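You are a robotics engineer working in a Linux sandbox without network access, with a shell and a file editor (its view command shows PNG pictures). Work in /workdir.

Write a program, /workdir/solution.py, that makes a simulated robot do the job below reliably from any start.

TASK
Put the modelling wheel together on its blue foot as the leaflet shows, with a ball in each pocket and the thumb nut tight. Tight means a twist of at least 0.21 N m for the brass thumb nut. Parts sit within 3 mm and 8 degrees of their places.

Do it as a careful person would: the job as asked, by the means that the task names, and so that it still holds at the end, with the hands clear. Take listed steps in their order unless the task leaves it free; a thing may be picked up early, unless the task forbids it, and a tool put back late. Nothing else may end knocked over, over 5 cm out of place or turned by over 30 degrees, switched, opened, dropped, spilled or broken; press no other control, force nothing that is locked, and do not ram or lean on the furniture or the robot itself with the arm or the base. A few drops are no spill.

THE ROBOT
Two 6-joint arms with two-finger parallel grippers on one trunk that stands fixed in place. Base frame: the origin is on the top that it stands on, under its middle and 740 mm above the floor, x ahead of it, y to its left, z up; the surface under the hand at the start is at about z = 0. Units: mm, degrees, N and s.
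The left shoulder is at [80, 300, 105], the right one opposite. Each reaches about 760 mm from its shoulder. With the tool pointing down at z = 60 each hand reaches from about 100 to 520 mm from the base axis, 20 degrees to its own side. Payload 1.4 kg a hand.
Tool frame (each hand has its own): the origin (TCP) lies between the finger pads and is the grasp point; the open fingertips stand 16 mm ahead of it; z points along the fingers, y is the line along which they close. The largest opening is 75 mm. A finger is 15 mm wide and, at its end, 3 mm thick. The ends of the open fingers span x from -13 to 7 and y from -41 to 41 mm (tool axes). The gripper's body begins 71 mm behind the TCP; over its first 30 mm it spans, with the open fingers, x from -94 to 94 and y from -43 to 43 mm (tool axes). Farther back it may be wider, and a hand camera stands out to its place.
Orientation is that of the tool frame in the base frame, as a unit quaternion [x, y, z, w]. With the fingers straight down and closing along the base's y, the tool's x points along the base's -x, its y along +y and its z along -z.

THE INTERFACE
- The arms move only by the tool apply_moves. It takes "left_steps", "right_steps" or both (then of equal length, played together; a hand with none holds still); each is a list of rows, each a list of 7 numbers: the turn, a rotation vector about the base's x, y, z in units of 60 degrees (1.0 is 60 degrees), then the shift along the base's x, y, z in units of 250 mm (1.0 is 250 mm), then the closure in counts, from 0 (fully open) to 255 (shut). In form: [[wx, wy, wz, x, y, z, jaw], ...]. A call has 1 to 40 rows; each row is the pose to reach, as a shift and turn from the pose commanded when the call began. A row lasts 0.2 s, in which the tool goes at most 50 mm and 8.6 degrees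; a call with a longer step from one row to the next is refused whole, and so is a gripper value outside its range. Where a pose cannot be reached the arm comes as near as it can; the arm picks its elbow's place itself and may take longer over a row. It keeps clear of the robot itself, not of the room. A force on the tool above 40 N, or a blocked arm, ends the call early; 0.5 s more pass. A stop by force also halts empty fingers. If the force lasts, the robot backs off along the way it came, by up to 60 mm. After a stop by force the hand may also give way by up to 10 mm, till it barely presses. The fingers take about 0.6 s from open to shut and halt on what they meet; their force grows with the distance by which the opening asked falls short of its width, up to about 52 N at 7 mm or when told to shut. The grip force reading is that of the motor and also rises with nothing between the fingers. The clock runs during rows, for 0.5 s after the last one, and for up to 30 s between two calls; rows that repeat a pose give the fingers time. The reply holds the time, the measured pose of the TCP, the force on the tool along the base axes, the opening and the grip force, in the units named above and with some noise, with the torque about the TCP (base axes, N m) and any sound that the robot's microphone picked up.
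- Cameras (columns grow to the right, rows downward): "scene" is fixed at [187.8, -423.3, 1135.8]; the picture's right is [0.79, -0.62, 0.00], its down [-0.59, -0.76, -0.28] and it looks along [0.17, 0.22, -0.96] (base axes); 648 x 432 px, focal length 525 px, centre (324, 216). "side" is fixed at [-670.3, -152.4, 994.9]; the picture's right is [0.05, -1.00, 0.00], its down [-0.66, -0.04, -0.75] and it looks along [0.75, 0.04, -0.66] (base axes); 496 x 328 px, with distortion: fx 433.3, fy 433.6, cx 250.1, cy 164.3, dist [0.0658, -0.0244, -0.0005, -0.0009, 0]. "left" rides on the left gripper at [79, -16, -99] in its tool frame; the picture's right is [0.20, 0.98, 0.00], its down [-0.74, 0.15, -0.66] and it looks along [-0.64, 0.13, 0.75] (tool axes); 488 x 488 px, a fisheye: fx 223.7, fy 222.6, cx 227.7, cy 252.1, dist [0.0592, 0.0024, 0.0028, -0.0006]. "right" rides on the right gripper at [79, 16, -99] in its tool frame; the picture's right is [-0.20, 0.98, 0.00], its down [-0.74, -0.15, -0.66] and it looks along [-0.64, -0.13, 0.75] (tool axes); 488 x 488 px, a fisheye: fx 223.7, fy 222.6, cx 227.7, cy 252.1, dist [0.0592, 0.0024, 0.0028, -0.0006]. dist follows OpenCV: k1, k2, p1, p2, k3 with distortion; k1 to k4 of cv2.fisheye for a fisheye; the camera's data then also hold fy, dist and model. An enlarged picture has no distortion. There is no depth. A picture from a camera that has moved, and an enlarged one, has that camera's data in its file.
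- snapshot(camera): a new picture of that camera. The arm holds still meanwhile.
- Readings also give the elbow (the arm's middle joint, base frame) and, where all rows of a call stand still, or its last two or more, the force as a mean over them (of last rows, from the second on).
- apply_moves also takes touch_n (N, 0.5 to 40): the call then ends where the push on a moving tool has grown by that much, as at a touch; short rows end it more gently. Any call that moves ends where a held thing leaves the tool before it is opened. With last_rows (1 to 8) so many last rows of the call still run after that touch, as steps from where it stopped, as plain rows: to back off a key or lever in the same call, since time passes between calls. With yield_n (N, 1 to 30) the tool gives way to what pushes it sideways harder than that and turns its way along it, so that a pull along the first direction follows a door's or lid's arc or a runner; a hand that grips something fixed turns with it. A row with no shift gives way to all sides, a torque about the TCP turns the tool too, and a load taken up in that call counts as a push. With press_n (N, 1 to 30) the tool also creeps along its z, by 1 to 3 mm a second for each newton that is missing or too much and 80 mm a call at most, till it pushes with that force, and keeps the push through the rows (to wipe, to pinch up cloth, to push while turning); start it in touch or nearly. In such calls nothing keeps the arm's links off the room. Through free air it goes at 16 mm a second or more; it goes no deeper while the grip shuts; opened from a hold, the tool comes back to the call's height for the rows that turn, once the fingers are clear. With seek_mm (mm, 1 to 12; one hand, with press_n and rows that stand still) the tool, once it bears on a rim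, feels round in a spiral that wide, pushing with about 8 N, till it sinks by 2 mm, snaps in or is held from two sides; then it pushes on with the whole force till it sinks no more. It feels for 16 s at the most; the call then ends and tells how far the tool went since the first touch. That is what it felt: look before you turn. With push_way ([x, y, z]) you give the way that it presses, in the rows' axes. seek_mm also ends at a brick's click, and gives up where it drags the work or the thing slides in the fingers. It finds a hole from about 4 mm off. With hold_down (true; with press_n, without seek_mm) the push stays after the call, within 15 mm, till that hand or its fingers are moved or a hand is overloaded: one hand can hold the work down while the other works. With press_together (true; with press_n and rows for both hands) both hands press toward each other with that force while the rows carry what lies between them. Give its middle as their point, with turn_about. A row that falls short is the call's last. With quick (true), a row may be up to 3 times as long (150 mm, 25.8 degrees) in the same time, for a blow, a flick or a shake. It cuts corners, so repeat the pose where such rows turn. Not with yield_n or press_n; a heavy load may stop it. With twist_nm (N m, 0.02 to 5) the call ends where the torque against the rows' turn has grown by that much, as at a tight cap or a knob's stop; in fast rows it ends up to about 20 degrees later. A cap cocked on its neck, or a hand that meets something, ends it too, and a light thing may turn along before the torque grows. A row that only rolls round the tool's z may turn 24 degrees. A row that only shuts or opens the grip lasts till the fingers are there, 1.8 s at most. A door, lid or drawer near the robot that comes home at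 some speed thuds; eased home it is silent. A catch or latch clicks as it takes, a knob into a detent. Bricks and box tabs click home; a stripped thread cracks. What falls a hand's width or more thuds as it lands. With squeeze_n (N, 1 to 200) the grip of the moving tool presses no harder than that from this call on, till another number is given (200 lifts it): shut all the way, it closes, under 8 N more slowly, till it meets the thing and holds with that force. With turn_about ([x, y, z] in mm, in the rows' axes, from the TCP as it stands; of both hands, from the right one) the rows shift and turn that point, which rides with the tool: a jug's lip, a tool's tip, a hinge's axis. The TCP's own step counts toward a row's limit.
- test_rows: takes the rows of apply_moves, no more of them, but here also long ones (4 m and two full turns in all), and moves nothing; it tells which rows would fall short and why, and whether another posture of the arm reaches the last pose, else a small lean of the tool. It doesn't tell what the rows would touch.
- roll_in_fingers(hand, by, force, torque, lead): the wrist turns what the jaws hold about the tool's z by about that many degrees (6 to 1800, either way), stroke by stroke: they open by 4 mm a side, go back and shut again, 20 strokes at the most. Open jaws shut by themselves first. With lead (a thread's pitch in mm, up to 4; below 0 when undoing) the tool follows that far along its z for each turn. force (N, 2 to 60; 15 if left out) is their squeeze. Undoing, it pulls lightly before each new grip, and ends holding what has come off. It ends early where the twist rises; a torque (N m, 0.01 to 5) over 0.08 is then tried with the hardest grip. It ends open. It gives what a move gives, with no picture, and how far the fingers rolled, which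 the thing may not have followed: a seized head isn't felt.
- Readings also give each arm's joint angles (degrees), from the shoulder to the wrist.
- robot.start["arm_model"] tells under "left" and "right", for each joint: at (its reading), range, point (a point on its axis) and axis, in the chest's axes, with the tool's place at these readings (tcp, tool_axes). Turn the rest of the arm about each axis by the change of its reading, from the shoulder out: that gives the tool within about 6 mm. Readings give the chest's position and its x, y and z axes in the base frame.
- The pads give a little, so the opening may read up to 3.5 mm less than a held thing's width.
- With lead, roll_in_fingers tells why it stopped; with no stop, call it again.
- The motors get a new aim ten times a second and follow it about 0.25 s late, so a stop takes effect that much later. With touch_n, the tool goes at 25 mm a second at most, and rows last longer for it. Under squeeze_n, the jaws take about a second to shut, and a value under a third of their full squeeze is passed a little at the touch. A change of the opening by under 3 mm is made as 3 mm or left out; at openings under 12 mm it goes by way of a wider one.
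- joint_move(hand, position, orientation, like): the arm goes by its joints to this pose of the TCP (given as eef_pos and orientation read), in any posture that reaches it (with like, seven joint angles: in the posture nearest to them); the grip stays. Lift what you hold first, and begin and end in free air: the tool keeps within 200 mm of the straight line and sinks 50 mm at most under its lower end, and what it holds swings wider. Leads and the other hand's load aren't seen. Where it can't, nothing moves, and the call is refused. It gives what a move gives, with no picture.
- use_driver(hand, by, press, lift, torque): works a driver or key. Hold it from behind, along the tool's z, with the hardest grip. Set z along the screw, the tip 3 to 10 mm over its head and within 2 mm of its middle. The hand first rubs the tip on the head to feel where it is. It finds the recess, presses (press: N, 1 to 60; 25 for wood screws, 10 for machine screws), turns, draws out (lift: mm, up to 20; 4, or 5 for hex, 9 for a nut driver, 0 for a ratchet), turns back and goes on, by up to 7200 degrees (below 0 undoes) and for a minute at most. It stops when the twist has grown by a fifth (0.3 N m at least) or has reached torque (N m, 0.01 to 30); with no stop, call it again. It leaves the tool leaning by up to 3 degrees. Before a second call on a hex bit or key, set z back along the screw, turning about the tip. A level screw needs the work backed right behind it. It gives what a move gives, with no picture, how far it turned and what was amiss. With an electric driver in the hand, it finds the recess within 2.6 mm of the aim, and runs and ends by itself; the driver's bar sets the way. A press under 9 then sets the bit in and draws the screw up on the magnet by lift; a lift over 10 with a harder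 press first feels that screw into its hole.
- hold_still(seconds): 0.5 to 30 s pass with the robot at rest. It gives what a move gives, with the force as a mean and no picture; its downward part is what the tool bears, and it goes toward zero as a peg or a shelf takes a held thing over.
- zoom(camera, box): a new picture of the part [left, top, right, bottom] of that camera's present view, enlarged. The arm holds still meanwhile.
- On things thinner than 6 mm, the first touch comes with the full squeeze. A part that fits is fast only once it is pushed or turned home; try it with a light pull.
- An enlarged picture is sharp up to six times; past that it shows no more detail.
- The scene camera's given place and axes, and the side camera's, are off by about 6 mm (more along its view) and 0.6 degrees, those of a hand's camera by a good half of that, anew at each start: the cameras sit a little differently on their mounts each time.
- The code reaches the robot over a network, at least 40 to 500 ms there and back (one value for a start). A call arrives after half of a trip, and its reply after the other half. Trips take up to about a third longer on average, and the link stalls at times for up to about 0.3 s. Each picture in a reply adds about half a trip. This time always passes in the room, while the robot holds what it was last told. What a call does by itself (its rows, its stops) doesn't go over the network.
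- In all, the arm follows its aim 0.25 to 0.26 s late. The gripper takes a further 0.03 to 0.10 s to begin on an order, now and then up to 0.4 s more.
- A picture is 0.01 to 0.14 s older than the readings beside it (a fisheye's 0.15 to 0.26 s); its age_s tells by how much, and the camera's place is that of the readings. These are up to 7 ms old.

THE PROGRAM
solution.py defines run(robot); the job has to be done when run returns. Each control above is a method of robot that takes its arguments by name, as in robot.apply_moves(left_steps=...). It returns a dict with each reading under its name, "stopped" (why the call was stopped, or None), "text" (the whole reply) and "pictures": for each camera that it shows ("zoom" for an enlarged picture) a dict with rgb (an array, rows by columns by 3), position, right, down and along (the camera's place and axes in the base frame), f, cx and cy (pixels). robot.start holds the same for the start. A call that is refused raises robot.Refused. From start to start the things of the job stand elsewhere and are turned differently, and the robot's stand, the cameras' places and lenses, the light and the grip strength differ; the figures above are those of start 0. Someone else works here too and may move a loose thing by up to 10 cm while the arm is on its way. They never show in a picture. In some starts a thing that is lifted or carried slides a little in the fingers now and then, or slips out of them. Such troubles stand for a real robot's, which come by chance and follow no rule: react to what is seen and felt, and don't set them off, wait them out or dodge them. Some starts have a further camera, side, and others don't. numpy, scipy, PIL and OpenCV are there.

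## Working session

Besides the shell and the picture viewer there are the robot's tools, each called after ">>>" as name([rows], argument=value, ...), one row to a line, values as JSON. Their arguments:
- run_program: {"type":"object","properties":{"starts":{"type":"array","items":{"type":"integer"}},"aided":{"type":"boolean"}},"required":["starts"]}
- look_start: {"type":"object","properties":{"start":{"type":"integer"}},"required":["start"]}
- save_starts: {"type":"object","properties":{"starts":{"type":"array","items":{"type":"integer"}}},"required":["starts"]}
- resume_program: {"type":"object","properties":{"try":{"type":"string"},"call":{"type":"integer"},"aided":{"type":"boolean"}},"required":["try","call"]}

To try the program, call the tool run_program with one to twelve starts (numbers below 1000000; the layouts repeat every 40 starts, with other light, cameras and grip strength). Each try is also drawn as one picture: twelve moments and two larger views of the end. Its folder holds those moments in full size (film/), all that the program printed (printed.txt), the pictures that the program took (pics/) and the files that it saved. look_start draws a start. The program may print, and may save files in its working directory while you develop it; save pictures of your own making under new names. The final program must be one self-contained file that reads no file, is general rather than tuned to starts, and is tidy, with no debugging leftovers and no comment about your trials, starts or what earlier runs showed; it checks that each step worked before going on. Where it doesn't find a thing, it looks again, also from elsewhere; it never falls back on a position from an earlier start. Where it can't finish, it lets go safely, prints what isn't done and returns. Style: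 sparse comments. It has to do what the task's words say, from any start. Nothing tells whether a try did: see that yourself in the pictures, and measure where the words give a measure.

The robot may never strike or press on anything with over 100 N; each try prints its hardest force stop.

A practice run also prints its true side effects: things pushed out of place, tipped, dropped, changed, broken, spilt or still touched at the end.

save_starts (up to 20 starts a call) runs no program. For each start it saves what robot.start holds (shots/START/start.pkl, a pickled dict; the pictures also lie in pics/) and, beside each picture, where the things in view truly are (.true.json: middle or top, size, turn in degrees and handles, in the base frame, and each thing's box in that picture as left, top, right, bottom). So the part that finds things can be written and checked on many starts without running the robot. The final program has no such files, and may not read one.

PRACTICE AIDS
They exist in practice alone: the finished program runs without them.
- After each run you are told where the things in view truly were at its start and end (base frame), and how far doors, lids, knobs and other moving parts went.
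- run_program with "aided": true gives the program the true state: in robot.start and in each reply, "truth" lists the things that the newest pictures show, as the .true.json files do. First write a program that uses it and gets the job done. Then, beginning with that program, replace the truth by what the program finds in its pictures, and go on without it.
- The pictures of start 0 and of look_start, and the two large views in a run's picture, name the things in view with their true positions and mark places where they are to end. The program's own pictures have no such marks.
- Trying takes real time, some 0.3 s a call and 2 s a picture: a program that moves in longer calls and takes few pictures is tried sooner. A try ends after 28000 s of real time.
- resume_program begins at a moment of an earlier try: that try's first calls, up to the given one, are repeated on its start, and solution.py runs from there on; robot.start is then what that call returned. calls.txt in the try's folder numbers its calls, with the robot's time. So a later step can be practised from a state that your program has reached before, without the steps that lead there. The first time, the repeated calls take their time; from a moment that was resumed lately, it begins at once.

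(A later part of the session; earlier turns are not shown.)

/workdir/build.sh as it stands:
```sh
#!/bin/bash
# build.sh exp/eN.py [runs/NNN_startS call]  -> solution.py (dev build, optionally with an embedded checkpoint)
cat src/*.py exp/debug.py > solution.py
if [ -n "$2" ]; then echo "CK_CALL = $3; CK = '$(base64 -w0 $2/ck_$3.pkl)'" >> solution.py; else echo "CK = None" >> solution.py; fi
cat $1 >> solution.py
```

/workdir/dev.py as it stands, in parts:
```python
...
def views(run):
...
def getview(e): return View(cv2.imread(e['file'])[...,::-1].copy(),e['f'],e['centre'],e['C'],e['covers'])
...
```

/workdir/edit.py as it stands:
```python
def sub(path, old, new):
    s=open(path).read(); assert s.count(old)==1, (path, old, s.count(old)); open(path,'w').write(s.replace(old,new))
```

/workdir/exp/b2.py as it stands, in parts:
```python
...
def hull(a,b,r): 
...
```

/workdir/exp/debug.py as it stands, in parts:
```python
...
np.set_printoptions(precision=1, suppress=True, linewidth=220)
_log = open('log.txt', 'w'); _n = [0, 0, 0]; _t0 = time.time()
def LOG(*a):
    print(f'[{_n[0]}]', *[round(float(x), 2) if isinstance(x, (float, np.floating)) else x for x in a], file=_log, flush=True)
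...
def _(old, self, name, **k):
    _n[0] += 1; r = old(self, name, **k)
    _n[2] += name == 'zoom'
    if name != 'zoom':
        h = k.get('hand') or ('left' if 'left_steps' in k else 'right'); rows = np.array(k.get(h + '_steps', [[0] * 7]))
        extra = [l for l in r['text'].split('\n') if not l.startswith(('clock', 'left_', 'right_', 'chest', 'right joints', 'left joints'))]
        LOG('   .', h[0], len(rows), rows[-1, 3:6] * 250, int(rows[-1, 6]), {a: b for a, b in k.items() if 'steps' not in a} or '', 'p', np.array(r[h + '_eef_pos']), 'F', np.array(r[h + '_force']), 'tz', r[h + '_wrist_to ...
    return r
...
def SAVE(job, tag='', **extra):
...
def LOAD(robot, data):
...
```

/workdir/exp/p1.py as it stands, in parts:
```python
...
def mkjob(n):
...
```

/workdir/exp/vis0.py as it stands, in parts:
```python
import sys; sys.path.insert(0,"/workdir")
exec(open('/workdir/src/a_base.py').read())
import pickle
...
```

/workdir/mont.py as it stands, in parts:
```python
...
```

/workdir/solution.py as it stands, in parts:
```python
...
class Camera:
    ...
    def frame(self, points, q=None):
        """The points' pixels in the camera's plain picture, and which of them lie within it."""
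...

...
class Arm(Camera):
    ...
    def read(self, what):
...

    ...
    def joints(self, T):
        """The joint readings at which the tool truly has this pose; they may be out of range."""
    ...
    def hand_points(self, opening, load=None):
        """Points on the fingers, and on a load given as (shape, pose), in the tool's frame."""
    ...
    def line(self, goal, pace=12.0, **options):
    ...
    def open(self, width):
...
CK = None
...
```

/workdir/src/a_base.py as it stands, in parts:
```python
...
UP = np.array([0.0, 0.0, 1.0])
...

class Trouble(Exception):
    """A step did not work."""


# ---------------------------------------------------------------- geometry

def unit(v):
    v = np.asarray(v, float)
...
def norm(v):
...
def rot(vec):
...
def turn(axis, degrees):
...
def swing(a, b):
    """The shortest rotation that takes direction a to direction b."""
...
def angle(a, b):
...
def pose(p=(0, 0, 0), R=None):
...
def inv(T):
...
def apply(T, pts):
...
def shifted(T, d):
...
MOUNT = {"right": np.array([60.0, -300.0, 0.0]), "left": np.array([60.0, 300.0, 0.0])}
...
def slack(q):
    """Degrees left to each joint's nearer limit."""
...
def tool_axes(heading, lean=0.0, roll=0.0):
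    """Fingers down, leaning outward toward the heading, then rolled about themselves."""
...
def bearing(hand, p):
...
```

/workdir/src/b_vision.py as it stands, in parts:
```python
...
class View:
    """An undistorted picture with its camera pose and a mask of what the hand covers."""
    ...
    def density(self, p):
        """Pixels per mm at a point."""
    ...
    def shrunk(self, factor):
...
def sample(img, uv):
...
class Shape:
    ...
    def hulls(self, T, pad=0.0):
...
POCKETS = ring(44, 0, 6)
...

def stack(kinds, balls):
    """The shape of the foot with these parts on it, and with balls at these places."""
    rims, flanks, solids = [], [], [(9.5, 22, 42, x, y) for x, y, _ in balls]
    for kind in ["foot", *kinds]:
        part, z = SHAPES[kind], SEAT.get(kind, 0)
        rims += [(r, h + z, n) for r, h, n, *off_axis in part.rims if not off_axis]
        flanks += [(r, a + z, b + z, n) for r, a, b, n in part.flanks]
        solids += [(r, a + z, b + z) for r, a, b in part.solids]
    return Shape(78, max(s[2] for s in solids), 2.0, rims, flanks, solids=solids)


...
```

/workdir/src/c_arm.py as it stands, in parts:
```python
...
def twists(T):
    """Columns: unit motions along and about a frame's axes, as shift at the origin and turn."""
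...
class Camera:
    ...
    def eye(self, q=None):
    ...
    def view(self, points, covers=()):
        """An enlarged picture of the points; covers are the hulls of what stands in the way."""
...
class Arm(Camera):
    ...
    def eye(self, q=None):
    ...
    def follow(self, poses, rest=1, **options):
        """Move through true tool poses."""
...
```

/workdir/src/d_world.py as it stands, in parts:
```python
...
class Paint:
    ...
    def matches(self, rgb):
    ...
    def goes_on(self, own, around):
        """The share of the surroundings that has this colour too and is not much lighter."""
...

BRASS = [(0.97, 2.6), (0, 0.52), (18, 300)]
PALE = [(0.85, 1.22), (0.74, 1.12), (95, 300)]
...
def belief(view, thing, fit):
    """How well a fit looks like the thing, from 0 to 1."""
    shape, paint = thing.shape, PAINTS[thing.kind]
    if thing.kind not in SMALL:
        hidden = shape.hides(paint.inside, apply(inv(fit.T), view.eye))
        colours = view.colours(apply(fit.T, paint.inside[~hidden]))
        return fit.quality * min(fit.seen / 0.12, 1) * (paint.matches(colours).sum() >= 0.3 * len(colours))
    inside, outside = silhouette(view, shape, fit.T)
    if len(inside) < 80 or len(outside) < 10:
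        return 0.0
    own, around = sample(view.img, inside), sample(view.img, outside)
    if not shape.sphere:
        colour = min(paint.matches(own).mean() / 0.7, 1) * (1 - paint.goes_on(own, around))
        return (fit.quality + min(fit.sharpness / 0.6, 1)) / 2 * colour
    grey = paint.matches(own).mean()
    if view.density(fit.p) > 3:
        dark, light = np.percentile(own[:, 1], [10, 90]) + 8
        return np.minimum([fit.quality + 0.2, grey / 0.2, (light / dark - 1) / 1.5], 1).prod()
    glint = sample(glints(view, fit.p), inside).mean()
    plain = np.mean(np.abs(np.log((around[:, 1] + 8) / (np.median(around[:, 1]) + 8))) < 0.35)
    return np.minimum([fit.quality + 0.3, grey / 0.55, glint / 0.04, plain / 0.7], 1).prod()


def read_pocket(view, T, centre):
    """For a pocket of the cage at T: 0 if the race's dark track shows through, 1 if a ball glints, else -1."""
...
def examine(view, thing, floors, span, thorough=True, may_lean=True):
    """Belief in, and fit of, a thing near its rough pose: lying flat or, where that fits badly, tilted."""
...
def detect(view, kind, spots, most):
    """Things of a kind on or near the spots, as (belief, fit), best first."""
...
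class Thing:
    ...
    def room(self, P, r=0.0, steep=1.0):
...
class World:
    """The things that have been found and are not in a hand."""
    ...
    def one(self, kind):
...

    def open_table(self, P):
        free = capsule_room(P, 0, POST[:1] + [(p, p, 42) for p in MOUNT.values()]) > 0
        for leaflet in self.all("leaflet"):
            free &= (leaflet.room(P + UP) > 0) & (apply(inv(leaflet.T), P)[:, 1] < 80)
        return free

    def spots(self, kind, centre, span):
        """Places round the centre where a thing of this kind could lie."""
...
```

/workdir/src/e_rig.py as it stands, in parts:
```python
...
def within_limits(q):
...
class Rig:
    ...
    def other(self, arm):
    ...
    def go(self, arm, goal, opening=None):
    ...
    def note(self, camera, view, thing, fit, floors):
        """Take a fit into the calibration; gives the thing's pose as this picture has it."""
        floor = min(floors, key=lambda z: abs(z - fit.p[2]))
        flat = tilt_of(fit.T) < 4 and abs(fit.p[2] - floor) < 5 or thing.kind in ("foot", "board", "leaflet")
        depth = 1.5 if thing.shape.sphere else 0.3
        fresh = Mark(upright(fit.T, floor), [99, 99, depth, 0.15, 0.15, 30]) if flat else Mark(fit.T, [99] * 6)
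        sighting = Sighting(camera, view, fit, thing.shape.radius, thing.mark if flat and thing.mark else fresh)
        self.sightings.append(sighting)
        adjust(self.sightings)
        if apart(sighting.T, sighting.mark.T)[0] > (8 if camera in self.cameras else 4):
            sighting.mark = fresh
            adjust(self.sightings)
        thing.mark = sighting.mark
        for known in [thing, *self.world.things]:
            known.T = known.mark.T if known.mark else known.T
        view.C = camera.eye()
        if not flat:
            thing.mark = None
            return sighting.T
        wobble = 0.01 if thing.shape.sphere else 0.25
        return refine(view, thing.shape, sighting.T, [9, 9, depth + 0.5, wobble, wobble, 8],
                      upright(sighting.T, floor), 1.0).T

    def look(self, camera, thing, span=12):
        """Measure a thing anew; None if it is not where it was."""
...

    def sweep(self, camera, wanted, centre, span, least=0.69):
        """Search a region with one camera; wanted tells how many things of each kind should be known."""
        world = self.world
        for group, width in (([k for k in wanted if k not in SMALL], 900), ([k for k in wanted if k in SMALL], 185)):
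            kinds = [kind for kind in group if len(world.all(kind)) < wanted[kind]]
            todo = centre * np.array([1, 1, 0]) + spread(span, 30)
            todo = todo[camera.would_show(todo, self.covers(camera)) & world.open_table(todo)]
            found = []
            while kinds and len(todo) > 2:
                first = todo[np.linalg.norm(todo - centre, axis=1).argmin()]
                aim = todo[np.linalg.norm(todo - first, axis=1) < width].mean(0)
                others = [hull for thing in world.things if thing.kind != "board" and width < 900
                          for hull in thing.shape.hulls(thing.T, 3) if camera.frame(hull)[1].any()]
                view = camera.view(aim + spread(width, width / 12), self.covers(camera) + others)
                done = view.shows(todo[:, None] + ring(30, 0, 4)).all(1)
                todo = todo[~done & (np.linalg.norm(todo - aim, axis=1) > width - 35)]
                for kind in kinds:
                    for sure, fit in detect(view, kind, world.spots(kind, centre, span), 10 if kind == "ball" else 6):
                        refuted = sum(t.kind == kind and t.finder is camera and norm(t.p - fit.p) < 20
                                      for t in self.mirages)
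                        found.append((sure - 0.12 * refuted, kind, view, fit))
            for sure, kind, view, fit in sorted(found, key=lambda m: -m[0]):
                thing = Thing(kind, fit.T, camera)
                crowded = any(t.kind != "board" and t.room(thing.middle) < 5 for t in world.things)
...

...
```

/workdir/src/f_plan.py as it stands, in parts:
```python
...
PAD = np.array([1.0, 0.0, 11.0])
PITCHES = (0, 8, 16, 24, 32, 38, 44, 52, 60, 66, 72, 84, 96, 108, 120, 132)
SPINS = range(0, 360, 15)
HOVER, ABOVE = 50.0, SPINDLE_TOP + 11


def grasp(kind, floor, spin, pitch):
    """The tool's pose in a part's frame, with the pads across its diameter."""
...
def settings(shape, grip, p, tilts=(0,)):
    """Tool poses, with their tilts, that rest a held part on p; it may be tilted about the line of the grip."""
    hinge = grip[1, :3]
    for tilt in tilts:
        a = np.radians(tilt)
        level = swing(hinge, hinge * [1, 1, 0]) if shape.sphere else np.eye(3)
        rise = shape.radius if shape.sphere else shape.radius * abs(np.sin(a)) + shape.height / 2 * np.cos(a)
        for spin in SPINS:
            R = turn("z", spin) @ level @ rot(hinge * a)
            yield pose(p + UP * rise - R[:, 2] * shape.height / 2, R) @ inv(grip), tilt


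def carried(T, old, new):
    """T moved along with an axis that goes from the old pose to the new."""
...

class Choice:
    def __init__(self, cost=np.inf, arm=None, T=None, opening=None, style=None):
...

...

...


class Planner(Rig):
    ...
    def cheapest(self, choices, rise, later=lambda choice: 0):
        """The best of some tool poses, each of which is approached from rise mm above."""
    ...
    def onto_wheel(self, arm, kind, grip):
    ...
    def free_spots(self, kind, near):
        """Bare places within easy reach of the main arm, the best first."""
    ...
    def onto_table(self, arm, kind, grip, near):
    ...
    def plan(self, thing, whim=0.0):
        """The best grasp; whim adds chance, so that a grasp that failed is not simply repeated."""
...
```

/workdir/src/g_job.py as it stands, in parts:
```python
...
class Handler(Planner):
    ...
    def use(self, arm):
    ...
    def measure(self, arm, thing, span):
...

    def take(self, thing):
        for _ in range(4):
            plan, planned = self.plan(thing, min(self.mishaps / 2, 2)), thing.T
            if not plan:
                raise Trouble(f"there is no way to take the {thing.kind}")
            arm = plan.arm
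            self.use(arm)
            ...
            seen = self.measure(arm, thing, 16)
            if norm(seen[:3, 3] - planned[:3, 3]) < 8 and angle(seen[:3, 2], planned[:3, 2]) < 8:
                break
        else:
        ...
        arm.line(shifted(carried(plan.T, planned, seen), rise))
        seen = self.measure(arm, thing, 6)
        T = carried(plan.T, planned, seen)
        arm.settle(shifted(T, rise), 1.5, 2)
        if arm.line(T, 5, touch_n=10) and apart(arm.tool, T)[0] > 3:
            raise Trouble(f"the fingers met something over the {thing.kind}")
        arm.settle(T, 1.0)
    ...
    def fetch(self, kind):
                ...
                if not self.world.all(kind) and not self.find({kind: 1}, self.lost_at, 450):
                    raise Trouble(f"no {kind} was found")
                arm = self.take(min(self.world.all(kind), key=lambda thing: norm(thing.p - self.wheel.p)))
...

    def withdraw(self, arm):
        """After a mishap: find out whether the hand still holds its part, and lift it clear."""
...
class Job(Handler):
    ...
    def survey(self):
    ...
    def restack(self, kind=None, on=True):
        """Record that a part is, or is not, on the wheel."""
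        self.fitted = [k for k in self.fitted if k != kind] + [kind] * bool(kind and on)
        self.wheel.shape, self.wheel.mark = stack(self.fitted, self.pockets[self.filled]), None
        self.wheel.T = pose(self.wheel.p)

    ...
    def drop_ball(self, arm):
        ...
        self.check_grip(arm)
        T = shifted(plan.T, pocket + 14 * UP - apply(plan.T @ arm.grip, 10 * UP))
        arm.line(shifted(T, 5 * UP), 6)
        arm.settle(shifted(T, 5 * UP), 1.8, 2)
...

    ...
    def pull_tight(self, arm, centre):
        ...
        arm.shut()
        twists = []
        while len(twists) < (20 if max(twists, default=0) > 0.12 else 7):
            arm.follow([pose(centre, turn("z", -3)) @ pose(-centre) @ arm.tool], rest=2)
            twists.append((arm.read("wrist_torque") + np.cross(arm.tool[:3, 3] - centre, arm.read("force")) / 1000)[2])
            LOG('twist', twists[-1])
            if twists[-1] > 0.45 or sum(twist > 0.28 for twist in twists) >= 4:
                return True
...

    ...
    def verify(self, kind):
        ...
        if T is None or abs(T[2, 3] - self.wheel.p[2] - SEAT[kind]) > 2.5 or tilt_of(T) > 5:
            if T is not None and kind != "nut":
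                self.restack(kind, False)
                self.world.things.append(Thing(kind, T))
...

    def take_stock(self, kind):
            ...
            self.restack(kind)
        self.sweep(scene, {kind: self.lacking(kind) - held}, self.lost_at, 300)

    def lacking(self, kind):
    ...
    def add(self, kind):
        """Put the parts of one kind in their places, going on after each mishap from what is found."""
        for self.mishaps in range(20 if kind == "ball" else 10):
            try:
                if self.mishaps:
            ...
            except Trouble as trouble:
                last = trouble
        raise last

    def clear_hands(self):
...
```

```bash
cd /workdir && grep -h "TRUE collar" runs/014_start0/log.txt | head; cat > ed1.py <<'E'
from edit import sub
# belief
sub('src/d_world.py','''    own, around = sample(view.img, inside), sample(view.img, outside)
    if not shape.sphere:
        colour = min(paint.matches(own).mean() / 0.7, 1) * (1 - paint.goes_on(own, around))
        return (fit.quality + min(fit.sharpness / 0.6, 1)) / 2 * colour
    grey = paint.matches(own).mean()
    if view.density(fit.p) > 3:
        dark, light = np.percentile(own[:, 1], [10, 90]) + 8
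        return np.minimum([fit.quality + 0.2, grey / 0.2, (light / dark - 1) / 1.5], 1).prod()''','''    own, around = sample(view.img, inside), sample(view.img, outside)
    painted, close = paint.matches(own).mean(), view.density(fit.p) > 3
    if not shape.sphere:
        colour = min(painted / (0.3 if close else 0.7), 1) * (1 - paint.goes_on(own, around))
        return (fit.quality + min(fit.sharpness / 0.6, 1)) / 2 * colour
    if close:
        dark, light = np.percentile(own[:, 1], [10, 90]) + 8
        return np.minimum([fit.quality + 0.2, painted / 0.2, (light / dark - 1) / 1.5], 1).prod()''')
sub('src/d_world.py','grey / 0.55','painted / 0.55')
sub('src/d_world.py','(0, 0.52), (18, 300)]','(0, 0.52), (15, 300)]')
# ball planning with the nominal grip
sub('src/f_plan.py','''    hinge = grip[1, :3]
    for tilt in tilts:
        a = np.radians(tilt)
        level = swing(hinge, hinge * [1, 1, 0]) if shape.sphere else np.eye(3)
''','''    grip = inv(grasp("ball", 0, 0, 0)) if shape.sphere else grip
    for tilt in tilts:
        a = np.radians(tilt)
''')
sub('src/f_plan.py','@ level @ rot(hinge * a)','@ rot(grip[1, :3] * a)')
sub('src/g_job.py','''        T = shifted(plan.T, pocket + 14 * UP - apply(plan.T @ arm.grip, 10 * UP))
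''','''        ball, pad = apply(plan.T @ arm.grip, 10 * UP), apply(plan.T, PAD)
        T = shifted(plan.T, pocket + 14 * UP - [ball[0], ball[1], min(ball[2], pad[2])])
''')
sub('src/g_job.py','''            if T is not None and kind != "nut":
                self.restack(kind, False)''','''            if kind == "nut":
                self.tight = False
            elif T is not None:
                self.restack(kind, False)''')
sub('src/g_job.py','''        twists = []
        while len(twists) < (20 if max(twists, default=0) > 0.12 else 7):
            arm.follow([pose(centre, turn("z", -3)) @ pose(-centre) @ arm.tool], rest=2)''','''        twists = [0.0]
        while len(twists) < (24 if max(twists) > 0.1 else 8):
            step = turn("z", -2 if twists[-1] > 0.16 else -3)
            arm.follow([pose(centre, step) @ pose(-centre) @ arm.tool], rest=2)''')
sub('src/g_job.py','twists[-1] > 0.45 or sum(twist > 0.28 for twist in twists) >= 4','twists[-1] > 0.42 or sum(twist > 0.28 for twist in twists) >= 4')
E
python3 ed1.py; python3 truth.py 17 3 7 | cut -c1-330
```

```text
[253] TRUE collar [200. 194.  37.] tilt 90
17 plate 503,-402,12 | board 285,44,13 | cage 344,163,22 t16 | nut 200,-150,6 | foot 396,-212,44 | leaf 715,13,133 | top 824,-384,48 | b 217,186,10 | b 320,33,24 | b 463,-112,10 | b 550,-89,10 | b 300,-114,10 | b 411,-122,10 | collar 253,91,19
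     {'plate': '136x24', 'board': '235x26', 'cage': '117x19', 'nut': '31x12', 'foot': '156x88', 'leaf': '193x265', 'top': '180x95', 'b': '20x20', 'collar': '28x9'}
3 plate 484,-360,12 | board 279,28,13 | cage 339,35,24 | nut 260,185,14 t90 | foot 396,-212,44 | leaf 627,78,133 | top 776,-403,48 | b 273,102,24 | b 185,155,10 | b 571,-69,10 | b 95,31,10 | b 398,-67,10 | b 169,-121,10 | collar 466,-107,5
     {'plate': '136x24', 'board': '235x26', 'cage': '117x19', 'nut': '31x12', 'foot': '156x88', 'leaf': '193x265', 'top': '180x95', 'b': '20x20', 'collar': '28x9'}
7 plate 246,-421,12 | board 368,172,13 | cage 415,135,24 | nut 239,240,14 t90 | foot 280,-80,44 | leaf 644,-35,133 | top 566,-392,48 | b 469,231,24 | b 195,102,10 | b 255,312,10 | b 487,43,10 | b 227,44,10 | b 322,-220,10 | collar 313,317,5
     {'plate': '136x24', 'board': '235x26', 'cage': '117x19', 'nut': '31x12', 'foot': '156x88', 'leaf': '193x265', 'top': '180x95', 'b': '20x20', 'collar': '28x9'}
```

```bash
cd /workdir && cat > ed1.py <<'E'
from edit import sub
sub('src/a_base.py','''class Trouble(Exception):
    """A step did not work."""
''','''class Trouble(Exception):
    """A step did not work; its weight tells how much of the program's patience that uses up."""

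    def __init__(self, text, weight=1):
        super().__init__(text)
        self.weight = weight
''')
sub('src/b_vision.py','''def stack(kinds, balls):
    """The shape of the foot with these parts on it, and with balls at these places."""
    rims, flanks, solids = [], [], [(9.5, 22, 42, x, y) for x, y, _ in balls]
''','''def stack(kinds, pockets, filled):
    """The shape of the foot with these parts on it, and with balls in the filled pockets."""
    rims, flanks = [], []
    solids = [(9.5, 22, 42 if full else 28, x, y) for (x, y, _), full in zip(pockets, filled) if "cage" in kinds]
''')
sub('src/g_job.py','stack(self.fitted, self.pockets[self.filled])','stack(self.fitted, self.pockets, self.filled)')
sub('src/d_world.py','''    def open_table(self, P):''','''    def right_way_up(self, thing, T):
        """Both faces of a ring look alike; one that has toppled off the board has its top turned away from it."""
        likely = 2 * UP + unit(T[:3, 3] - self.one("board").p) + 0.3 * thing.T[:3, 2]
        return T if T[:3, 2] @ likely > 0 else T @ pose(UP * thing.shape.height, turn("x", 180))

    def open_table(self, P):''')
sub('src/e_rig.py','''        floor = min(floors, key=lambda z: abs(z - fit.p[2]))
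''','''        if thing.kind in ("collar", "nut"):
            fit.T = self.world.right_way_up(thing, fit.T)
        floor = min(floors, key=lambda z: abs(z - fit.p[2]))
''')
sub('src/e_rig.py','''    def sweep(self, camera, wanted, centre, span, least=0.69):
        """Search a region with one camera; wanted tells how many things of each kind should be known."""
''','''    def sweep(self, camera, wanted, centre, span, least=0.69, atop=False):
        """Search a region with one camera, with atop also the wide faces of things.
        wanted tells how many things of each kind should be known."""
''')
sub('src/e_rig.py','''                          for hull in thing.shape.hulls(thing.T, 3) if camera.frame(hull)[1].any()]''','''                          for hull in thing.shape.hulls(thing.T, 0 if atop else 3)
                          if camera.frame(hull)[1].any() and not (atop and np.ptp(hull[:, 0]) > 100)]''')
sub('src/g_job.py','''        self.sweep(scene, {kind: self.lacking(kind) - held}, self.lost_at, 300)
''','''        for atop in (False, True):
            self.sweep(scene, {kind: self.lacking(kind) - held}, self.lost_at, 150 if atop else 300, atop=atop)
''')
sub('src/g_job.py','''raise Trouble(f"no {kind} was found")''','''raise Trouble(f"no {kind} was found", 7)''')
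sub('src/g_job.py','''        for self.mishaps in range(20 if kind == "ball" else 10):
            try:''','''        self.mishaps = 0
        while True:
            try:''')
sub('src/g_job.py','''                last = trouble
        raise last
''','''                self.mishaps += trouble.weight
                if self.mishaps > (20 if kind == "ball" else 12):
                    raise
''')
sub('src/g_job.py','''    def take(self, thing):
        for _ in range(4):
            plan, planned = self.plan(thing, min(self.mishaps / 2, 2)), thing.T
            if not plan:
                raise Trouble(f"there is no way to take the {thing.kind}")
''','''    def draw_near(self, thing):
        """Slide a disc toward the arm, with the shut fingertips pressed on its face."""
        plan, planned = self.plan_drag(thing), thing.T
        if not plan:
            raise Trouble(f"there is no way to take the {thing.kind}", 3)
        arm = plan.arm
        self.use(arm)
        self.go(arm, within_limits(arm.joints(shifted(plan.T, 30 * UP))), 0)
        T = carried(plan.T, planned, self.measure(arm, thing, 16))
        arm.line(shifted(T, -5 * UP), 4, touch_n=5)
        T = arm.tool
        path = [T] * 8 + [shifted(T, plan.style * t) for t in np.linspace(0, 1, 24)]
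        arm.follow(path, press_n=8, push_way=[0, 0, -1])
        arm.shift(30 * UP, 6)
        thing.T = shifted(thing.T, plan.style / 2)
        self.measure(arm, thing, 12 + norm(plan.style) / 2)

    def take(self, thing):
        for _ in range(5):
            plan, planned = self.plan(thing, min(self.mishaps / 2, 2)), thing.T
            if not plan:
                self.draw_near(thing)
                continue
''')
sub('src/g_job.py','''            if norm(seen[:3, 3] - planned[:3, 3]) < 8 and angle(seen[:3, 2], planned[:3, 2]) < 8:
                break''','''            if alike(seen, planned, 8):
                break''')
sub('src/g_job.py','''        seen = self.measure(arm, thing, 6)
        T = carried(plan.T, planned, seen)
''','''        seen = self.measure(arm, thing, 6)
        if not alike(seen, planned, 14):
            raise Trouble(f"the {thing.kind} lies otherwise than it seemed")
        T = carried(plan.T, planned, seen)
''')
sub('src/f_plan.py','''class Choice:''','''def alike(A, B, within):
    """Whether two round parts' poses differ by less than so many mm and degrees."""
    return norm(A[:3, 3] - B[:3, 3]) < within and angle(A[:3, 2], B[:3, 2]) < within


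class Choice:''')
open('src/f_plan.py','a').write('''
    def plan_drag(self, thing):
        """Where to press on a disc that is out of reach for a grasp; the choice's style is the shift to give it."""
        arm = min(self.arms, key=lambda arm: norm(MOUNT[arm.name] - thing.p))
        heading, (radius, _, face) = bearing(arm.name, thing.p), thing.shape.solids[0]
        others = [other for other in self.world.things if other is not thing]
        for length, veer in [(length, veer) for length in (90, 60, 35) for veer in (0, -20, 20, -40, 40)]:
            shift = turn("z", heading + veer) @ [-length, 0, 0]
            if radius > 50 and min(other.room(thing.p + shift + 4 * UP) for other in others) > radius + 8:
                break
        else:
            return Choice()
        choices = []
        for inset in (28, 14):
            p = thing.p + turn("z", heading) @ [inset - radius, 0, face + 2.5]
            for R in [tool_axes(heading, lean, roll) for lean in range(10, 76, 5) for roll in ROLLS]:
                tips = arm.hand_points(0) @ R.T
                choices.append(Choice(10 / inset, arm, pose(p - tips[tips[:, 2].argmin()], R), 0, shift))
        return self.cheapest(choices, 30)
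''')
sub('src/f_plan.py','SPINS = range(0, 360, 15)\n','SPINS = range(0, 360, 15)\nROLLS = range(-90, 91, 30)\n')
sub('exp/debug.py','''    _n[0] += 1; r = old(self, name, **k)
''','''    if time.time() - _t0 > CAP[0]: raise RuntimeError('dev time cap')
    _n[0] += 1; r = old(self, name, **k)
''')
sub('exp/debug.py','_t0 = time.time()\n','_t0 = time.time(); CAP = [1400]\n')
E
python3 ed1.py
cat > exp/e8.py <<'E'
def run(robot):
    global ROLLS
    CAP[0]=400
    try:
        job=Job(robot); job.survey(); top=job.world.one('top'); job.use(job.main); SAVE(job,'x',kind='top')
        for ROLLS in ([0,30,-30],[90,-90]):
            try:
                c=job.plan_drag(top); LOG('DRAG',c.cost,c and np.degrees(c.arm.joints(c.T)),top.p, norm(top.p-MOUNT['right']))
                job.draw_near(top); LOG('AFTER',top.p)
            except Trouble as t: job.withdraw(job.main)
        job.clear_hands()
    except Exception:
        LOG(traceback.format_exc()); print(traceback.format_exc()[-300:])
    print(_troubles)
E
./build.sh exp/e8.py; python3 -c "import ast;ast.parse(open('solution.py').read())"
cat > exp/at1.py <<'E'
exec(open('/workdir/dev.py').read())
for e in views('014_start8'):
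    if e['what']=='examine' and e['kind']=='cage' and e['cam']=='scene' and e['call']>200:
        v=getview(e); sure,fit=examine(v,Thing('cage',e['T']),[22.0],12,may_lean=False); T=fit.T
        st=np.array([read_pocket(v,T,c) for c in POCKETS]); print(e['call'],st)
        w=World(); f=Thing('foot',pose(fit.p*[1,1,0])); f.shape=stack(['cage'],apply(T,POCKETS)-fit.p,st!=0); w.things=[f]
        for k in (1,.55):
            v2=View(v.rgb,v.f,v.centre,v.C,[apply(inv(v.C),h) for h in f.shape.hulls(f.T) if np.ptp(h[:,0])<100]).shrunk(k)
            r=detect(v2,'ball',w.spots('ball',f.p,150),10); print([(round(s,2),x.p,x.seen) for s,x in r])
        cv2.imwrite('/tmp/m.png',(v2.rgb*(.6+.4*v2.free[...,None]))[...,::-1]); break
E
python3 exp/at1.py
```

```text
389 [1 1 1 0 1 1]
[]
[][ WARN:0@0.980] global loadsave.cpp:1063 imwrite_ Unsupported depth image for selected encoder is fallbacked to CV_8U.
```

>>> run_program(starts=[17], aided=true)

```text
start 17: the program ran to its end; ended at 121 s after 60 calls; force stops 0; side effects: none; picture: runs/015_start17/film.png
truly, at the start (base frame, mm): brass ball cage middle [344.0, 163.0, 22.0], turned -125.0 degrees; steel ball middle [217.0, 186.0, 10.0], turned 172.0 degrees; steel ball middle [320.0, 33.0, 24.0], turned 57.0 degrees; steel ball middle [463.0, -112.0, 10.0], turned -167.0 degrees; steel ball middle [550.0, -89.0, 10.0], turned -3.0 degrees; steel ball middle [300.0, -114.0, 10.0], turned 61.0 degrees; steel ball middle [411.0, -122.0, 10.0], turned -49.0 degrees; aluminium turning plate middle [503.0, -402.0, 12.0], turned 54.0 degrees; steel collar middle [253.0, 91.0, 19.0], turned 65.0 degrees; round plywood top middle [824.0, -384.0, 48.0], turned -166.0 degrees; brass thumb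 nut middle [200.0, -150.0, 6.0], turned 152.0 degrees; iron wheel foot middle [396.0, -212.0, 44.0], turned -45.0 degrees; bearing board middle [285.0, 44.0, 13.0], turned -46.0 degrees; leaflet middle [715.0, 13.0, 133.0], turned -44.0 degrees
truly, at the end (base frame, mm): brass ball cage middle [344.0, 163.0, 22.0], turned -125.0 degrees; steel ball middle [217.0, 186.0, 10.0], turned 172.0 degrees; steel ball middle [320.0, 33.0, 24.0], turned 57.0 degrees; steel ball middle [463.0, -112.0, 10.0], turned -167.0 degrees; steel ball middle [550.0, -89.0, 10.0], turned -3.0 degrees; steel ball middle [300.0, -114.0, 10.0], turned 61.0 degrees; steel ball middle [411.0, -122.0, 10.0], turned -49.0 degrees; aluminium turning plate middle [499.0, -406.0, 12.0], turned 58.0 degrees; steel collar middle [253.0, 91.0, 19.0], turned 65.0 degrees; round plywood top middle [824.0, -384.0, 48.0], turned -166.0 degrees; brass thumb nut middle [200.0, -150.0, 6.0], turned 152.0 degrees; iron wheel foot middle [396.0, -212.0, 44.0], turned -45.0 degrees
[]
```

```bash
cd /workdir && grep -A60 CHECKPOINT runs/015_start17/log.txt | cut -c1-220; grep -E "calib|plate|top" runs/015_start17/log.txt | head -5| cut -c1-220; python3 mont.py /tmp/m2.png 2 1 /tmp/m.png $(ls runs/015_start17/v*top.jpg | tail -3)
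```

```text
[45] CHECKPOINT x
[45] DRAG 3.38 [ -6.6  64.9 -48.  -72.2  -0.7  -0.7] [ 825.5 -373.2    0. ] 769.01
[46]    . r 23 [ 514.7 -233.9 -108.7] 0  p [ 739.2 -375.5   61.7] F [-1.1  0.4 -0.2] tz 0.0 w 75.1 g 0.0 t 79.3 
[47]    . r 2 [0. 0. 0.] 255  p [ 739.1 -375.9   57.4] F [ 2.3 -0.7  0.5] tz 0.01 w 0.0 g 45.8 t 81.0 
[48] note right top q 0.98 seen 0.9 shift [1.5 0.2 0.3] tilt 0.3 mark [ 826.6 -373.5   -0. ] local [ 0.3 -0.1  0.1] 0.12
[49]    . r 9 [  1.4  -0.6 -31.7] 255 {'touch_n': 5} p [ 739.8 -376.3   30.1] F [-1.4  0.5  0.3] tz -0.02 w 0.0 g 46.1 t 84.1 
[50]    . r 33 [-89.4   8.7  -1.5] 255 {'press_n': 8, 'push_way': [0, 0, -1]} p [ 673.9 -369.6   41.5] F [6.8 0.1 8.5] tz -0.11 w 0.0 g 46.2 t 91.5 
[51]    . r 6 [ 0.   0.  30.2] 255  p [ 651.6 -367.2   37.8] F [-0.4  0.8 -0.6] tz 0.0 w 0.0 g 45.6 t 93.5 
[52] TRUE plate [ 499. -406.   12.] tilt 0
[52] note right top q 0.89 seen 0.83 shift [39.4 -5.8  0.1] tilt 0.18 mark [ 822.2 -375.     0. ] local [-0.6 -0.   0. ] 0.06
[52] AFTER [ 822.2 -375.     0. ]
[52] DRAG 2.78 [-11.9  65.9 -48.8 -62.2  -4.3  85.5] [ 822.2 -375.     0. ] 765.89
[53]    . r 17 [ 83.2 -17.   21.3] 255  p [ 735.9 -383.9   63.6] F [-3.2  0.5 -0.3] tz -0.03 w 0.0 g 45.7 t 98.5 
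[54] note right top q 0.97 seen 0.93 shift [ 4.2  0.4 -1. ] tilt 0.2 mark [ 826.8 -375.1   -0. ] local [-0.1  0.3 -0.4] 0.07
[55]    . r 12 [  3.3   0.1 -40.1] 255 {'touch_n': 5} p [ 741.1 -384.7   25.6] F [2.5 0.  1. ] tz 0.01 w 0.0 g 45.8 t 102.2 
[56]    . r 33 [-89.6   9.   -1.4] 255 {'press_n': 8, 'push_way': [0, 0, -1]} p [ 677.3 -378.5    6.1] F [ 6.5 -0.2  6.7] tz 0.03 w 0.0 g 45.9 t 109.7 
[57]    . r 6 [ 0.1  0.1 30.1] 255  p [ 661.8 -376.5   11.4] F [ 3.5 -0.9  1.6] tz 0.01 w 0.0 g 45.9 t 111.7 
[58] note right top q 0.94 seen 1.0 shift [44.8 -5.4 -1.3] tilt 0.11 mark [ 827.  -375.4   -0. ] local [-0.5 -0.5 -0.6] 0.02
[58] AFTER [ 827.  -375.4   -0. ]
[59]    . r 14 [  0.3   0.2 100.7] 255  p [ 650.2 -374.1   96.2] F [ 0.   0.2 -0.6] tz 0.0 w 0.0 g 45.7 t 115.8 
[60]    . r 22 [-555.5 -122.9   61.8] 255  p [  94.7 -498.7  159.6] F [ 0.6 -0.5  0.8] tz -0.01 w 0.0 g 46.0 t 121.1 
[21] calib right [3.  9.5 0.6] [-0.1 -0.7  0.2  0.1  0.4 -0.4 -0.5 -0.   0.   0.   0.   0.1  0.4  1.5  0. ] [ 0.4 -0.  -0.2] [-0.1  0.   0.1] mount [-0.8  2.9 -0.1]
[26] note scene plate q 0.97 seen 1.0 shift [0. 0. 0.] tilt 0.15 mark [ 505.8 -390.    -0. ] local [ 0.   0.  -0.1] 0.02
[26] note scene top q 0.91 seen 1.0 shift [0. 0. 0.] tilt 0.08 mark [ 824.7 -372.5   -0. ] local [ 0.1 -0.1 -0. ] 0.01
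[48] note right top q 0.98 seen 0.9 shift [1.5 0.2 0.3] tilt 0.3 mark [ 826.6 -373.5   -0. ] local [ 0.3 -0.1  0.1] 0.12
[52] TRUE plate [ 499. -406.   12.] tilt 0
```

View /workdir/runs/015_start17/film.png

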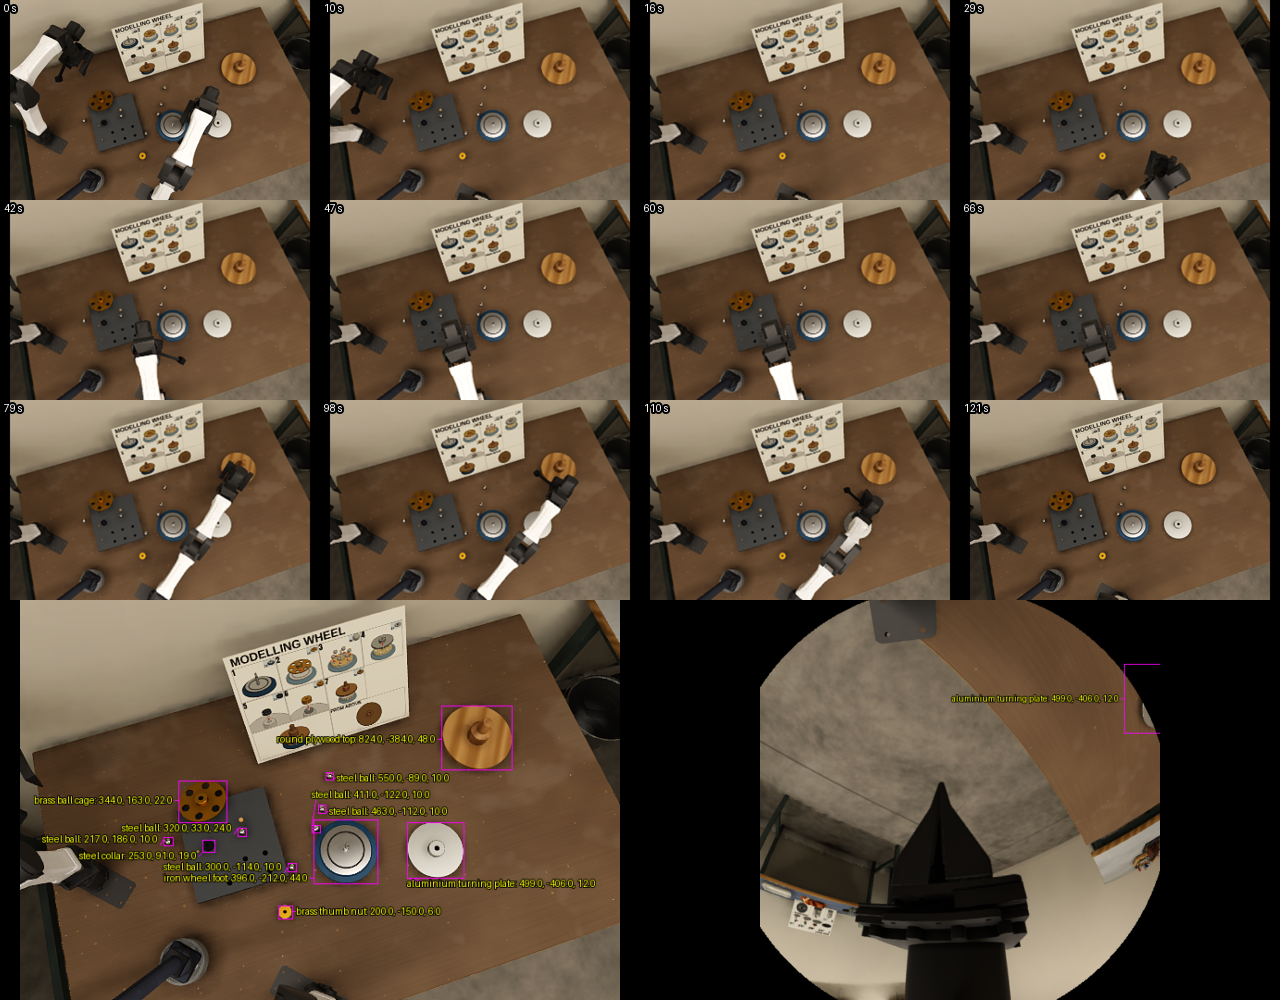

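View /tmp/m2.png

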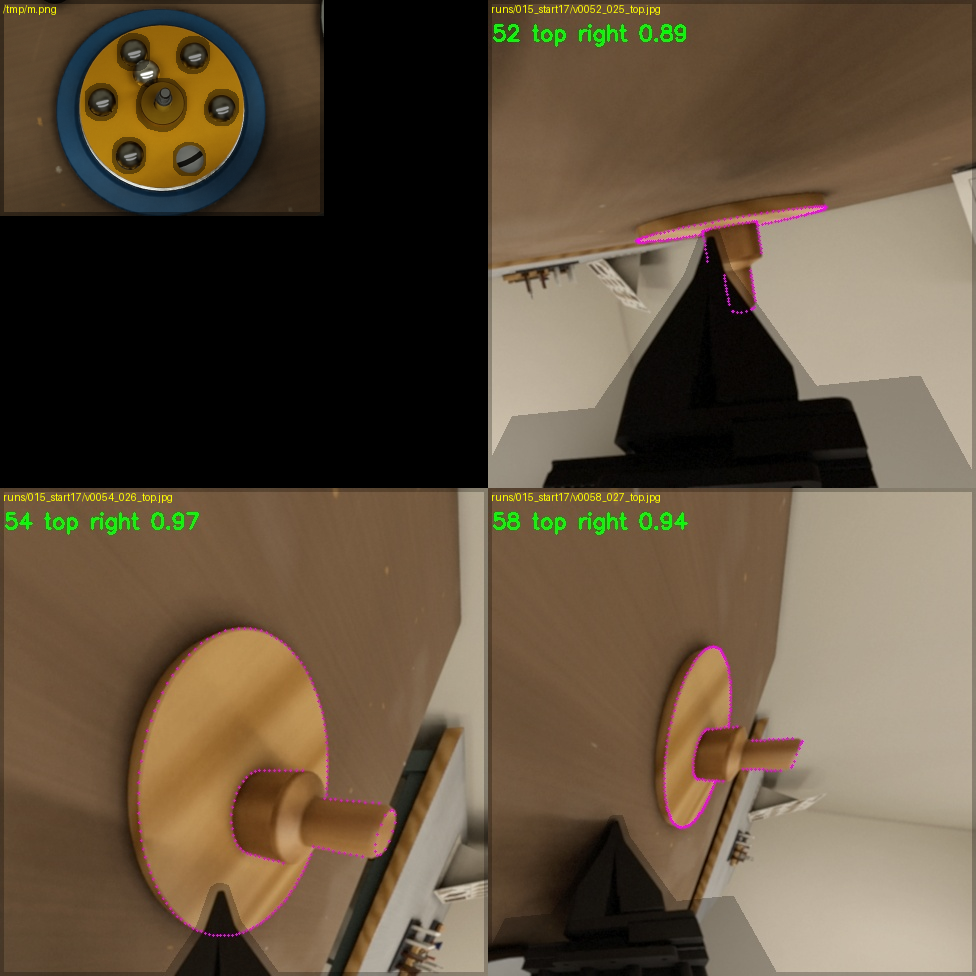

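```bash
cd /workdir
cat > exp/p2.py <<'E'
exec(open('/workdir/exp/p1.py').read().split("if __name__")[0])
job=mkjob(17); w=job.world
w.things=[t for t in w.things if t.kind in('foot','board','leaflet','top')]; job.fitted=['cage','plate','collar','nut']; job.restack()
top=w.one('top'); arm=job.main; h=bearing('right',top.p)
for floor in (58,72):
  for pitch in (44,52,60,66,72,78,84):
    T=pose(top.p)@grasp('top',floor,h,pitch); qs=[arm.joints(shifted(T,z*UP)) for z in (0,50)]
    g=inv(grasp('top',floor,0,pitch))
    print(floor,pitch,np.degrees(qs[0]).round(),[slack(q).min().round(1) for q in qs],job.room(arm,qs,40).min().round(1),'wheel',round(job.onto_wheel(arm,'top',g).cost,1),'table',round(job.onto_table(arm,'top',g,top.p).cost,1))
print(job.free_spots('top',top.p))
E
python3 exp/p2.py; grep -A45 "CHECKPOINT top" runs/014_start0/log.txt | cut -c1-170
```

```text
58 44 [ -6.  74. -77. -42.   0.  -0.] [np.float64(-5.0), np.float64(-4.9)] 21.3 wheel 1.6 table 1.6
58 52 [ -6.  76. -77. -51.   0.  -0.] [np.float64(-5.0), np.float64(-5.0)] 27.7 wheel 2.4 table 2.4
58 60 [ -6.  77. -77. -61.   0.  -0.] [np.float64(-5.0), np.float64(-5.0)] 21.5 wheel 3.2 table 3.3
58 66 [ -6.  79. -77. -69.   0.  -0.] [np.float64(-5.0), np.float64(-5.0)] 9.0 wheel 4.0 table 4.0
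58 72 [ -6.  81. -77. -77.   0.  -0.] [np.float64(-5.0), np.float64(-5.0)] 4.2 wheel 4.8 table 5.3
58 78 [ -6.  84. -77. -86.   0.  -0.] [np.float64(-5.0), np.float64(-5.0)] -7.9 wheel inf table inf
58 84 [  -6.   75.  -54. -106.    0.   -0.] [np.float64(18.2), np.float64(10.8)] -21.8 wheel inf table inf
72 44 [ -6.  73. -77. -41.   0.  -0.] [np.float64(-4.9), np.float64(-4.9)] 27.3 wheel 1.6 table 1.6
72 52 [ -6.  74. -77. -50.   0.  -0.] [np.float64(-5.0), np.float64(-5.0)] 38.9 wheel 2.4 table 2.4
72 60 [ -6.  76. -77. -60.   0.  -0.] [np.float64(-5.0), np.float64(-5.0)] 24.2 wheel 3.2 table 3.3
72 66 [ -6.  78. -77. -68.   0.  -0.] [np.float64(-5.0), np.float64(-5.0)] 19.8 wheel 4.0 table 4.0
72 72 [ -6.  80. -77. -76.   0.  -0.] [np.float64(-5.0), np.float64(-5.0)] 9.5 wheel 4.8 table 5.1
72 78 [ -6.  82. -77. -84.   0.  -0.] [np.float64(-5.0), np.float64(-5.0)] 5.8 wheel inf table inf
72 84 [  -6.   74.  -55. -104.    0.   -0.] [np.float64(16.9), np.float64(6.2)] -7.8 wheel inf table inf
[array([ 380., -420.,    0.]), array([ 460., -420.,    0.])]
[376] CHECKPOINT top
[376] PLAN top [ 681.4 -453.5    0. ] right 7.72 (58, 52) 42.6 [-13.1  51.2 -35.1 -68.    0.5  -3.5] cpu 1.6
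[377]    . r 18 [ 297.1 -281.1   -4.4] 0  p [ 680.7 -449.8  123.2] F [ 2.9 -0.8  0.1] tz -0.02 w 74.5 g 0.1 t 633.7 
[378]    . r 2 [0. 0. 0.] 110  p [ 680.8 -450.1  123.3] F [ 1.5 -1.   0.6] tz -0.04 w 42.7 g 0.1 t 635.4 
[379] note right top q 0.97 seen 0.86 shift [ 0.5 -0.7  0.3] tilt 0.23 mark [ 681.4 -453.6   -0. ] local [ 0.2 -0.5  0.1] 0.04
[380]    . r 2 [ 1.4  0.4 -9.5] 110  p [ 682.5 -448.8  114.1] F [ 2.  -1.2  0. ] tz 0.0 w 42.7 g 0.1 t 636.8 
[381] note right top q 0.94 seen 0.87 shift [ 0.3  0.5 -0.3] tilt 0.26 mark [ 681.5 -453.5   -0. ] local [ 0.2  0.4 -0.1] 0.07
[382]    . r 9 [ -0.1   0.  -36.8] 110 {'touch_n': 10} p [ 682.2 -448.6   79.6] F [1.  0.1 1.2] tz 0.03 w 42.7 g 0.1 t 639.7 
[383]    . r 2 [ 0.2 -0.2 -2.3] 110  p [ 683.1 -448.8   79.9] F [-2.   0.4 -0.6] tz 0.02 w 42.7 g 0.2 t 640.7 
[384]    . r 2 [-0.7  0.  -2.6] 110  p [ 681.7 -448.9   76. ] F [0.5 0.6 0.4] tz 0.02 w 42.7 g 0.1 t 641.8 
[385]    . r 2 [0.7 0.1 1.3] 110  p [ 682.3 -448.5   77.2] F [-2.   0.6 -0.8] tz -0.02 w 42.7 g 0.0 t 642.9 
[386]    . r 3 [0. 0. 0.] 255 {'squeeze_n': 200} p [ 682.9 -448.9   78.5] F [-1.3  0.6 -0.2] tz -0.04 w 26.6 g 52.0 t 644.4 
[387]    . r 5 [-0.2  0.  30. ] 255  p [ 678.4 -448.4  101.1] F [-2.3  0.8 -2.4] tz -0.02 w 26.6 g 52.0 t 646.0 
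[388] TRUE top [ 684. -450.   69.] tilt 1
[388] grip top q 0.95 seen 0.88 d [1.6 0.3 0.8] [-0.  -0.5  0.1]
[389]    . r 24 [-297.4  364.8   82.8] 255  p [380.8 -86.1 182.1] F [ 1.   0.9 -2.7] tz 0.02 w 26.6 g 51.7 t 652.3 
[390] note right foot q 0.7 seen 0.27 shift [-0.2 -0.1  0.5] tilt 0.08 mark [ 355.4 -178.9    0. ] local [-0.  -0.2  0. ] 0.01
[391] grip top q 0.94 seen 0.88 d [ 0.1  0.1 -0.1] [ 0.   0.2 -0. ]
[392]    . r 18 [-23.5 -93.9  -6.2] 255  p [ 358.2 -180.   178.2] F [ 0.9  0.7 -2.2] tz 0.02 w 26.6 g 51.6 t 658.0 
[393]    . r 4 [-1.  -0.  -9.3] 255  p [ 355.2 -180.3  168.1] F [ 0.7  0.2 -1.4] tz 0.0 w 26.6 g 51.5 t 659.5 
[394] grip top q 0.97 seen 0.88 d [-0. -0. -0.] [-0.  -0.1  0. ]
[395]    . r 2 [ 2.1  0.4 -0.8] 255  p [ 357.4 -180.9  166. ] F [ 0.2  0.  -1.3] tz 0.0 w 26.6 g 52.0 t 660.9 
[396]    . r 2 [-0.1  1.   1.3] 255  p [ 356.9 -179.1  166.9] F [ 0.  -0.7 -3. ] tz 0.01 w 26.6 g 52.1 t 662.0 
[397]    . r 2 [ 0.4 -0.8  0.4] 255  p [ 357.5 -179.3  168. ] F [-1.3 -0.9 -3.1] tz 0.0 w 26.6 g 52.3 t 663.0 
[398]    . r 4 [-0.2 -0.6 -9.1] 255 {'touch_n': 7} p [ 357.1 -180.3  158.7] F [ 0.5  0.4 -2. ] tz -0.02 w 26.6 g 51.8 t 664.5 
[398] lower 82 [-0.2 -0.4 -0.2]
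[399]    . r 7 [  0.2   0.4 -20.8] 255 {'touch_n': 7} p [ 357.1 -179.9  138.3] F [ 0.2 -0.3 -2.2] tz -0.02 w 26.6 g 51.7 t 666.6 
[399] lower 61 [-0.2  0.   0.5]
[400]    . r 4 [  0.2  -0.  -10. ] 255 {'touch_n': 7} p [ 357.5 -179.4  128.6] F [ 0.3 -0.5 -2.3] tz 0.01 w 26.6 g 52.0 t 668.0 
[400] lower 51.5 [0.2 0.5 0.3]
[401]    . r 3 [-0.3 -0.5 -2.8] 255 {'touch_n': 7} p [ 357.6 -179.4  126.6] F [0.7 1.4 1.2] tz 0.05 w 26.6 g 51.5 t 669.3 
[402]    . r 2 [0. 0. 0.] 134  p [ 362.1 -178.1  130.9] F [0.6 0.3 0. ] tz 0.03 w 35.3 g 0.0 t 670.6 
[403]    . r 6 [ 0.1 -0.  48. ] 134  p [ 363.8 -177.4  180.7] F [ 0.2 -0.8 -0.6] tz 0.02 w 35.3 g 0.1 t 672.5 
[404]    . r 9 [22.7  9.   6.1] 134  p [ 386.9 -169.   186.5] F [-1.2 -0.3 -0.8] tz -0.01 w 35.3 g 0.1 t 675.0 
[405]    . r 2 [0. 0. 0.] 0  p [ 386.8 -167.9  187.2] F [-0.9 -0.4 -0.7] tz -0.02 w 74.5 g 0.1 t 676.3 
[406] spindle right top q 0.88 b 0.88 seen 0.92 off [0.7 1.3 0.1] tilt 0.19
[407]    . r 20 [-292.1 -329.1  -29.2] 0  p [  94.6 -498.7  156.5] F [ 0.  -0.1  0.1] tz 0.0 w 74.5 g 0.1 t 681.4 
```

```bash
cd /workdir && cat > exp/e8.py <<'E'
def run(robot):
    global ROLLS
    CAP[0]=400
    try:
        job=LOAD(robot,CK); top=job.world.one('top'); arm=job.main
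        for ROLLS,F in (([90],10),([60],16)):
            plan=job.plan_drag(top); planned=top.T
            job.go(arm, within_limits(arm.joints(shifted(plan.T, 30 * UP))), 0)
            T = carried(plan.T, planned, job.measure(arm, top, 16))
            arm.line(shifted(T, -5 * UP), 4, touch_n=5)
            arm.follow([arm.tool]*25, press_n=F, push_way=[0, 0, -1])
            for k in range(5):
                T=arm.tool; arm.follow([shifted(T, unit(plan.style) * t) for t in np.linspace(2, 12, 6)], press_n=F, push_way=[0, 0, -1])
                job.look(arm,top,25); LOG('tip',apply(arm.tool,[0,0,16])-top.p, top.p)
            for k in range(2): arm.shift(40*UP,6)
        job.clear_hands()
    except Exception:
        LOG(traceback.format_exc()); print(traceback.format_exc()[-300:])
    print(_troubles)
E
./build.sh exp/e8.py runs/015_start17 45
```

```text
(no output)
```

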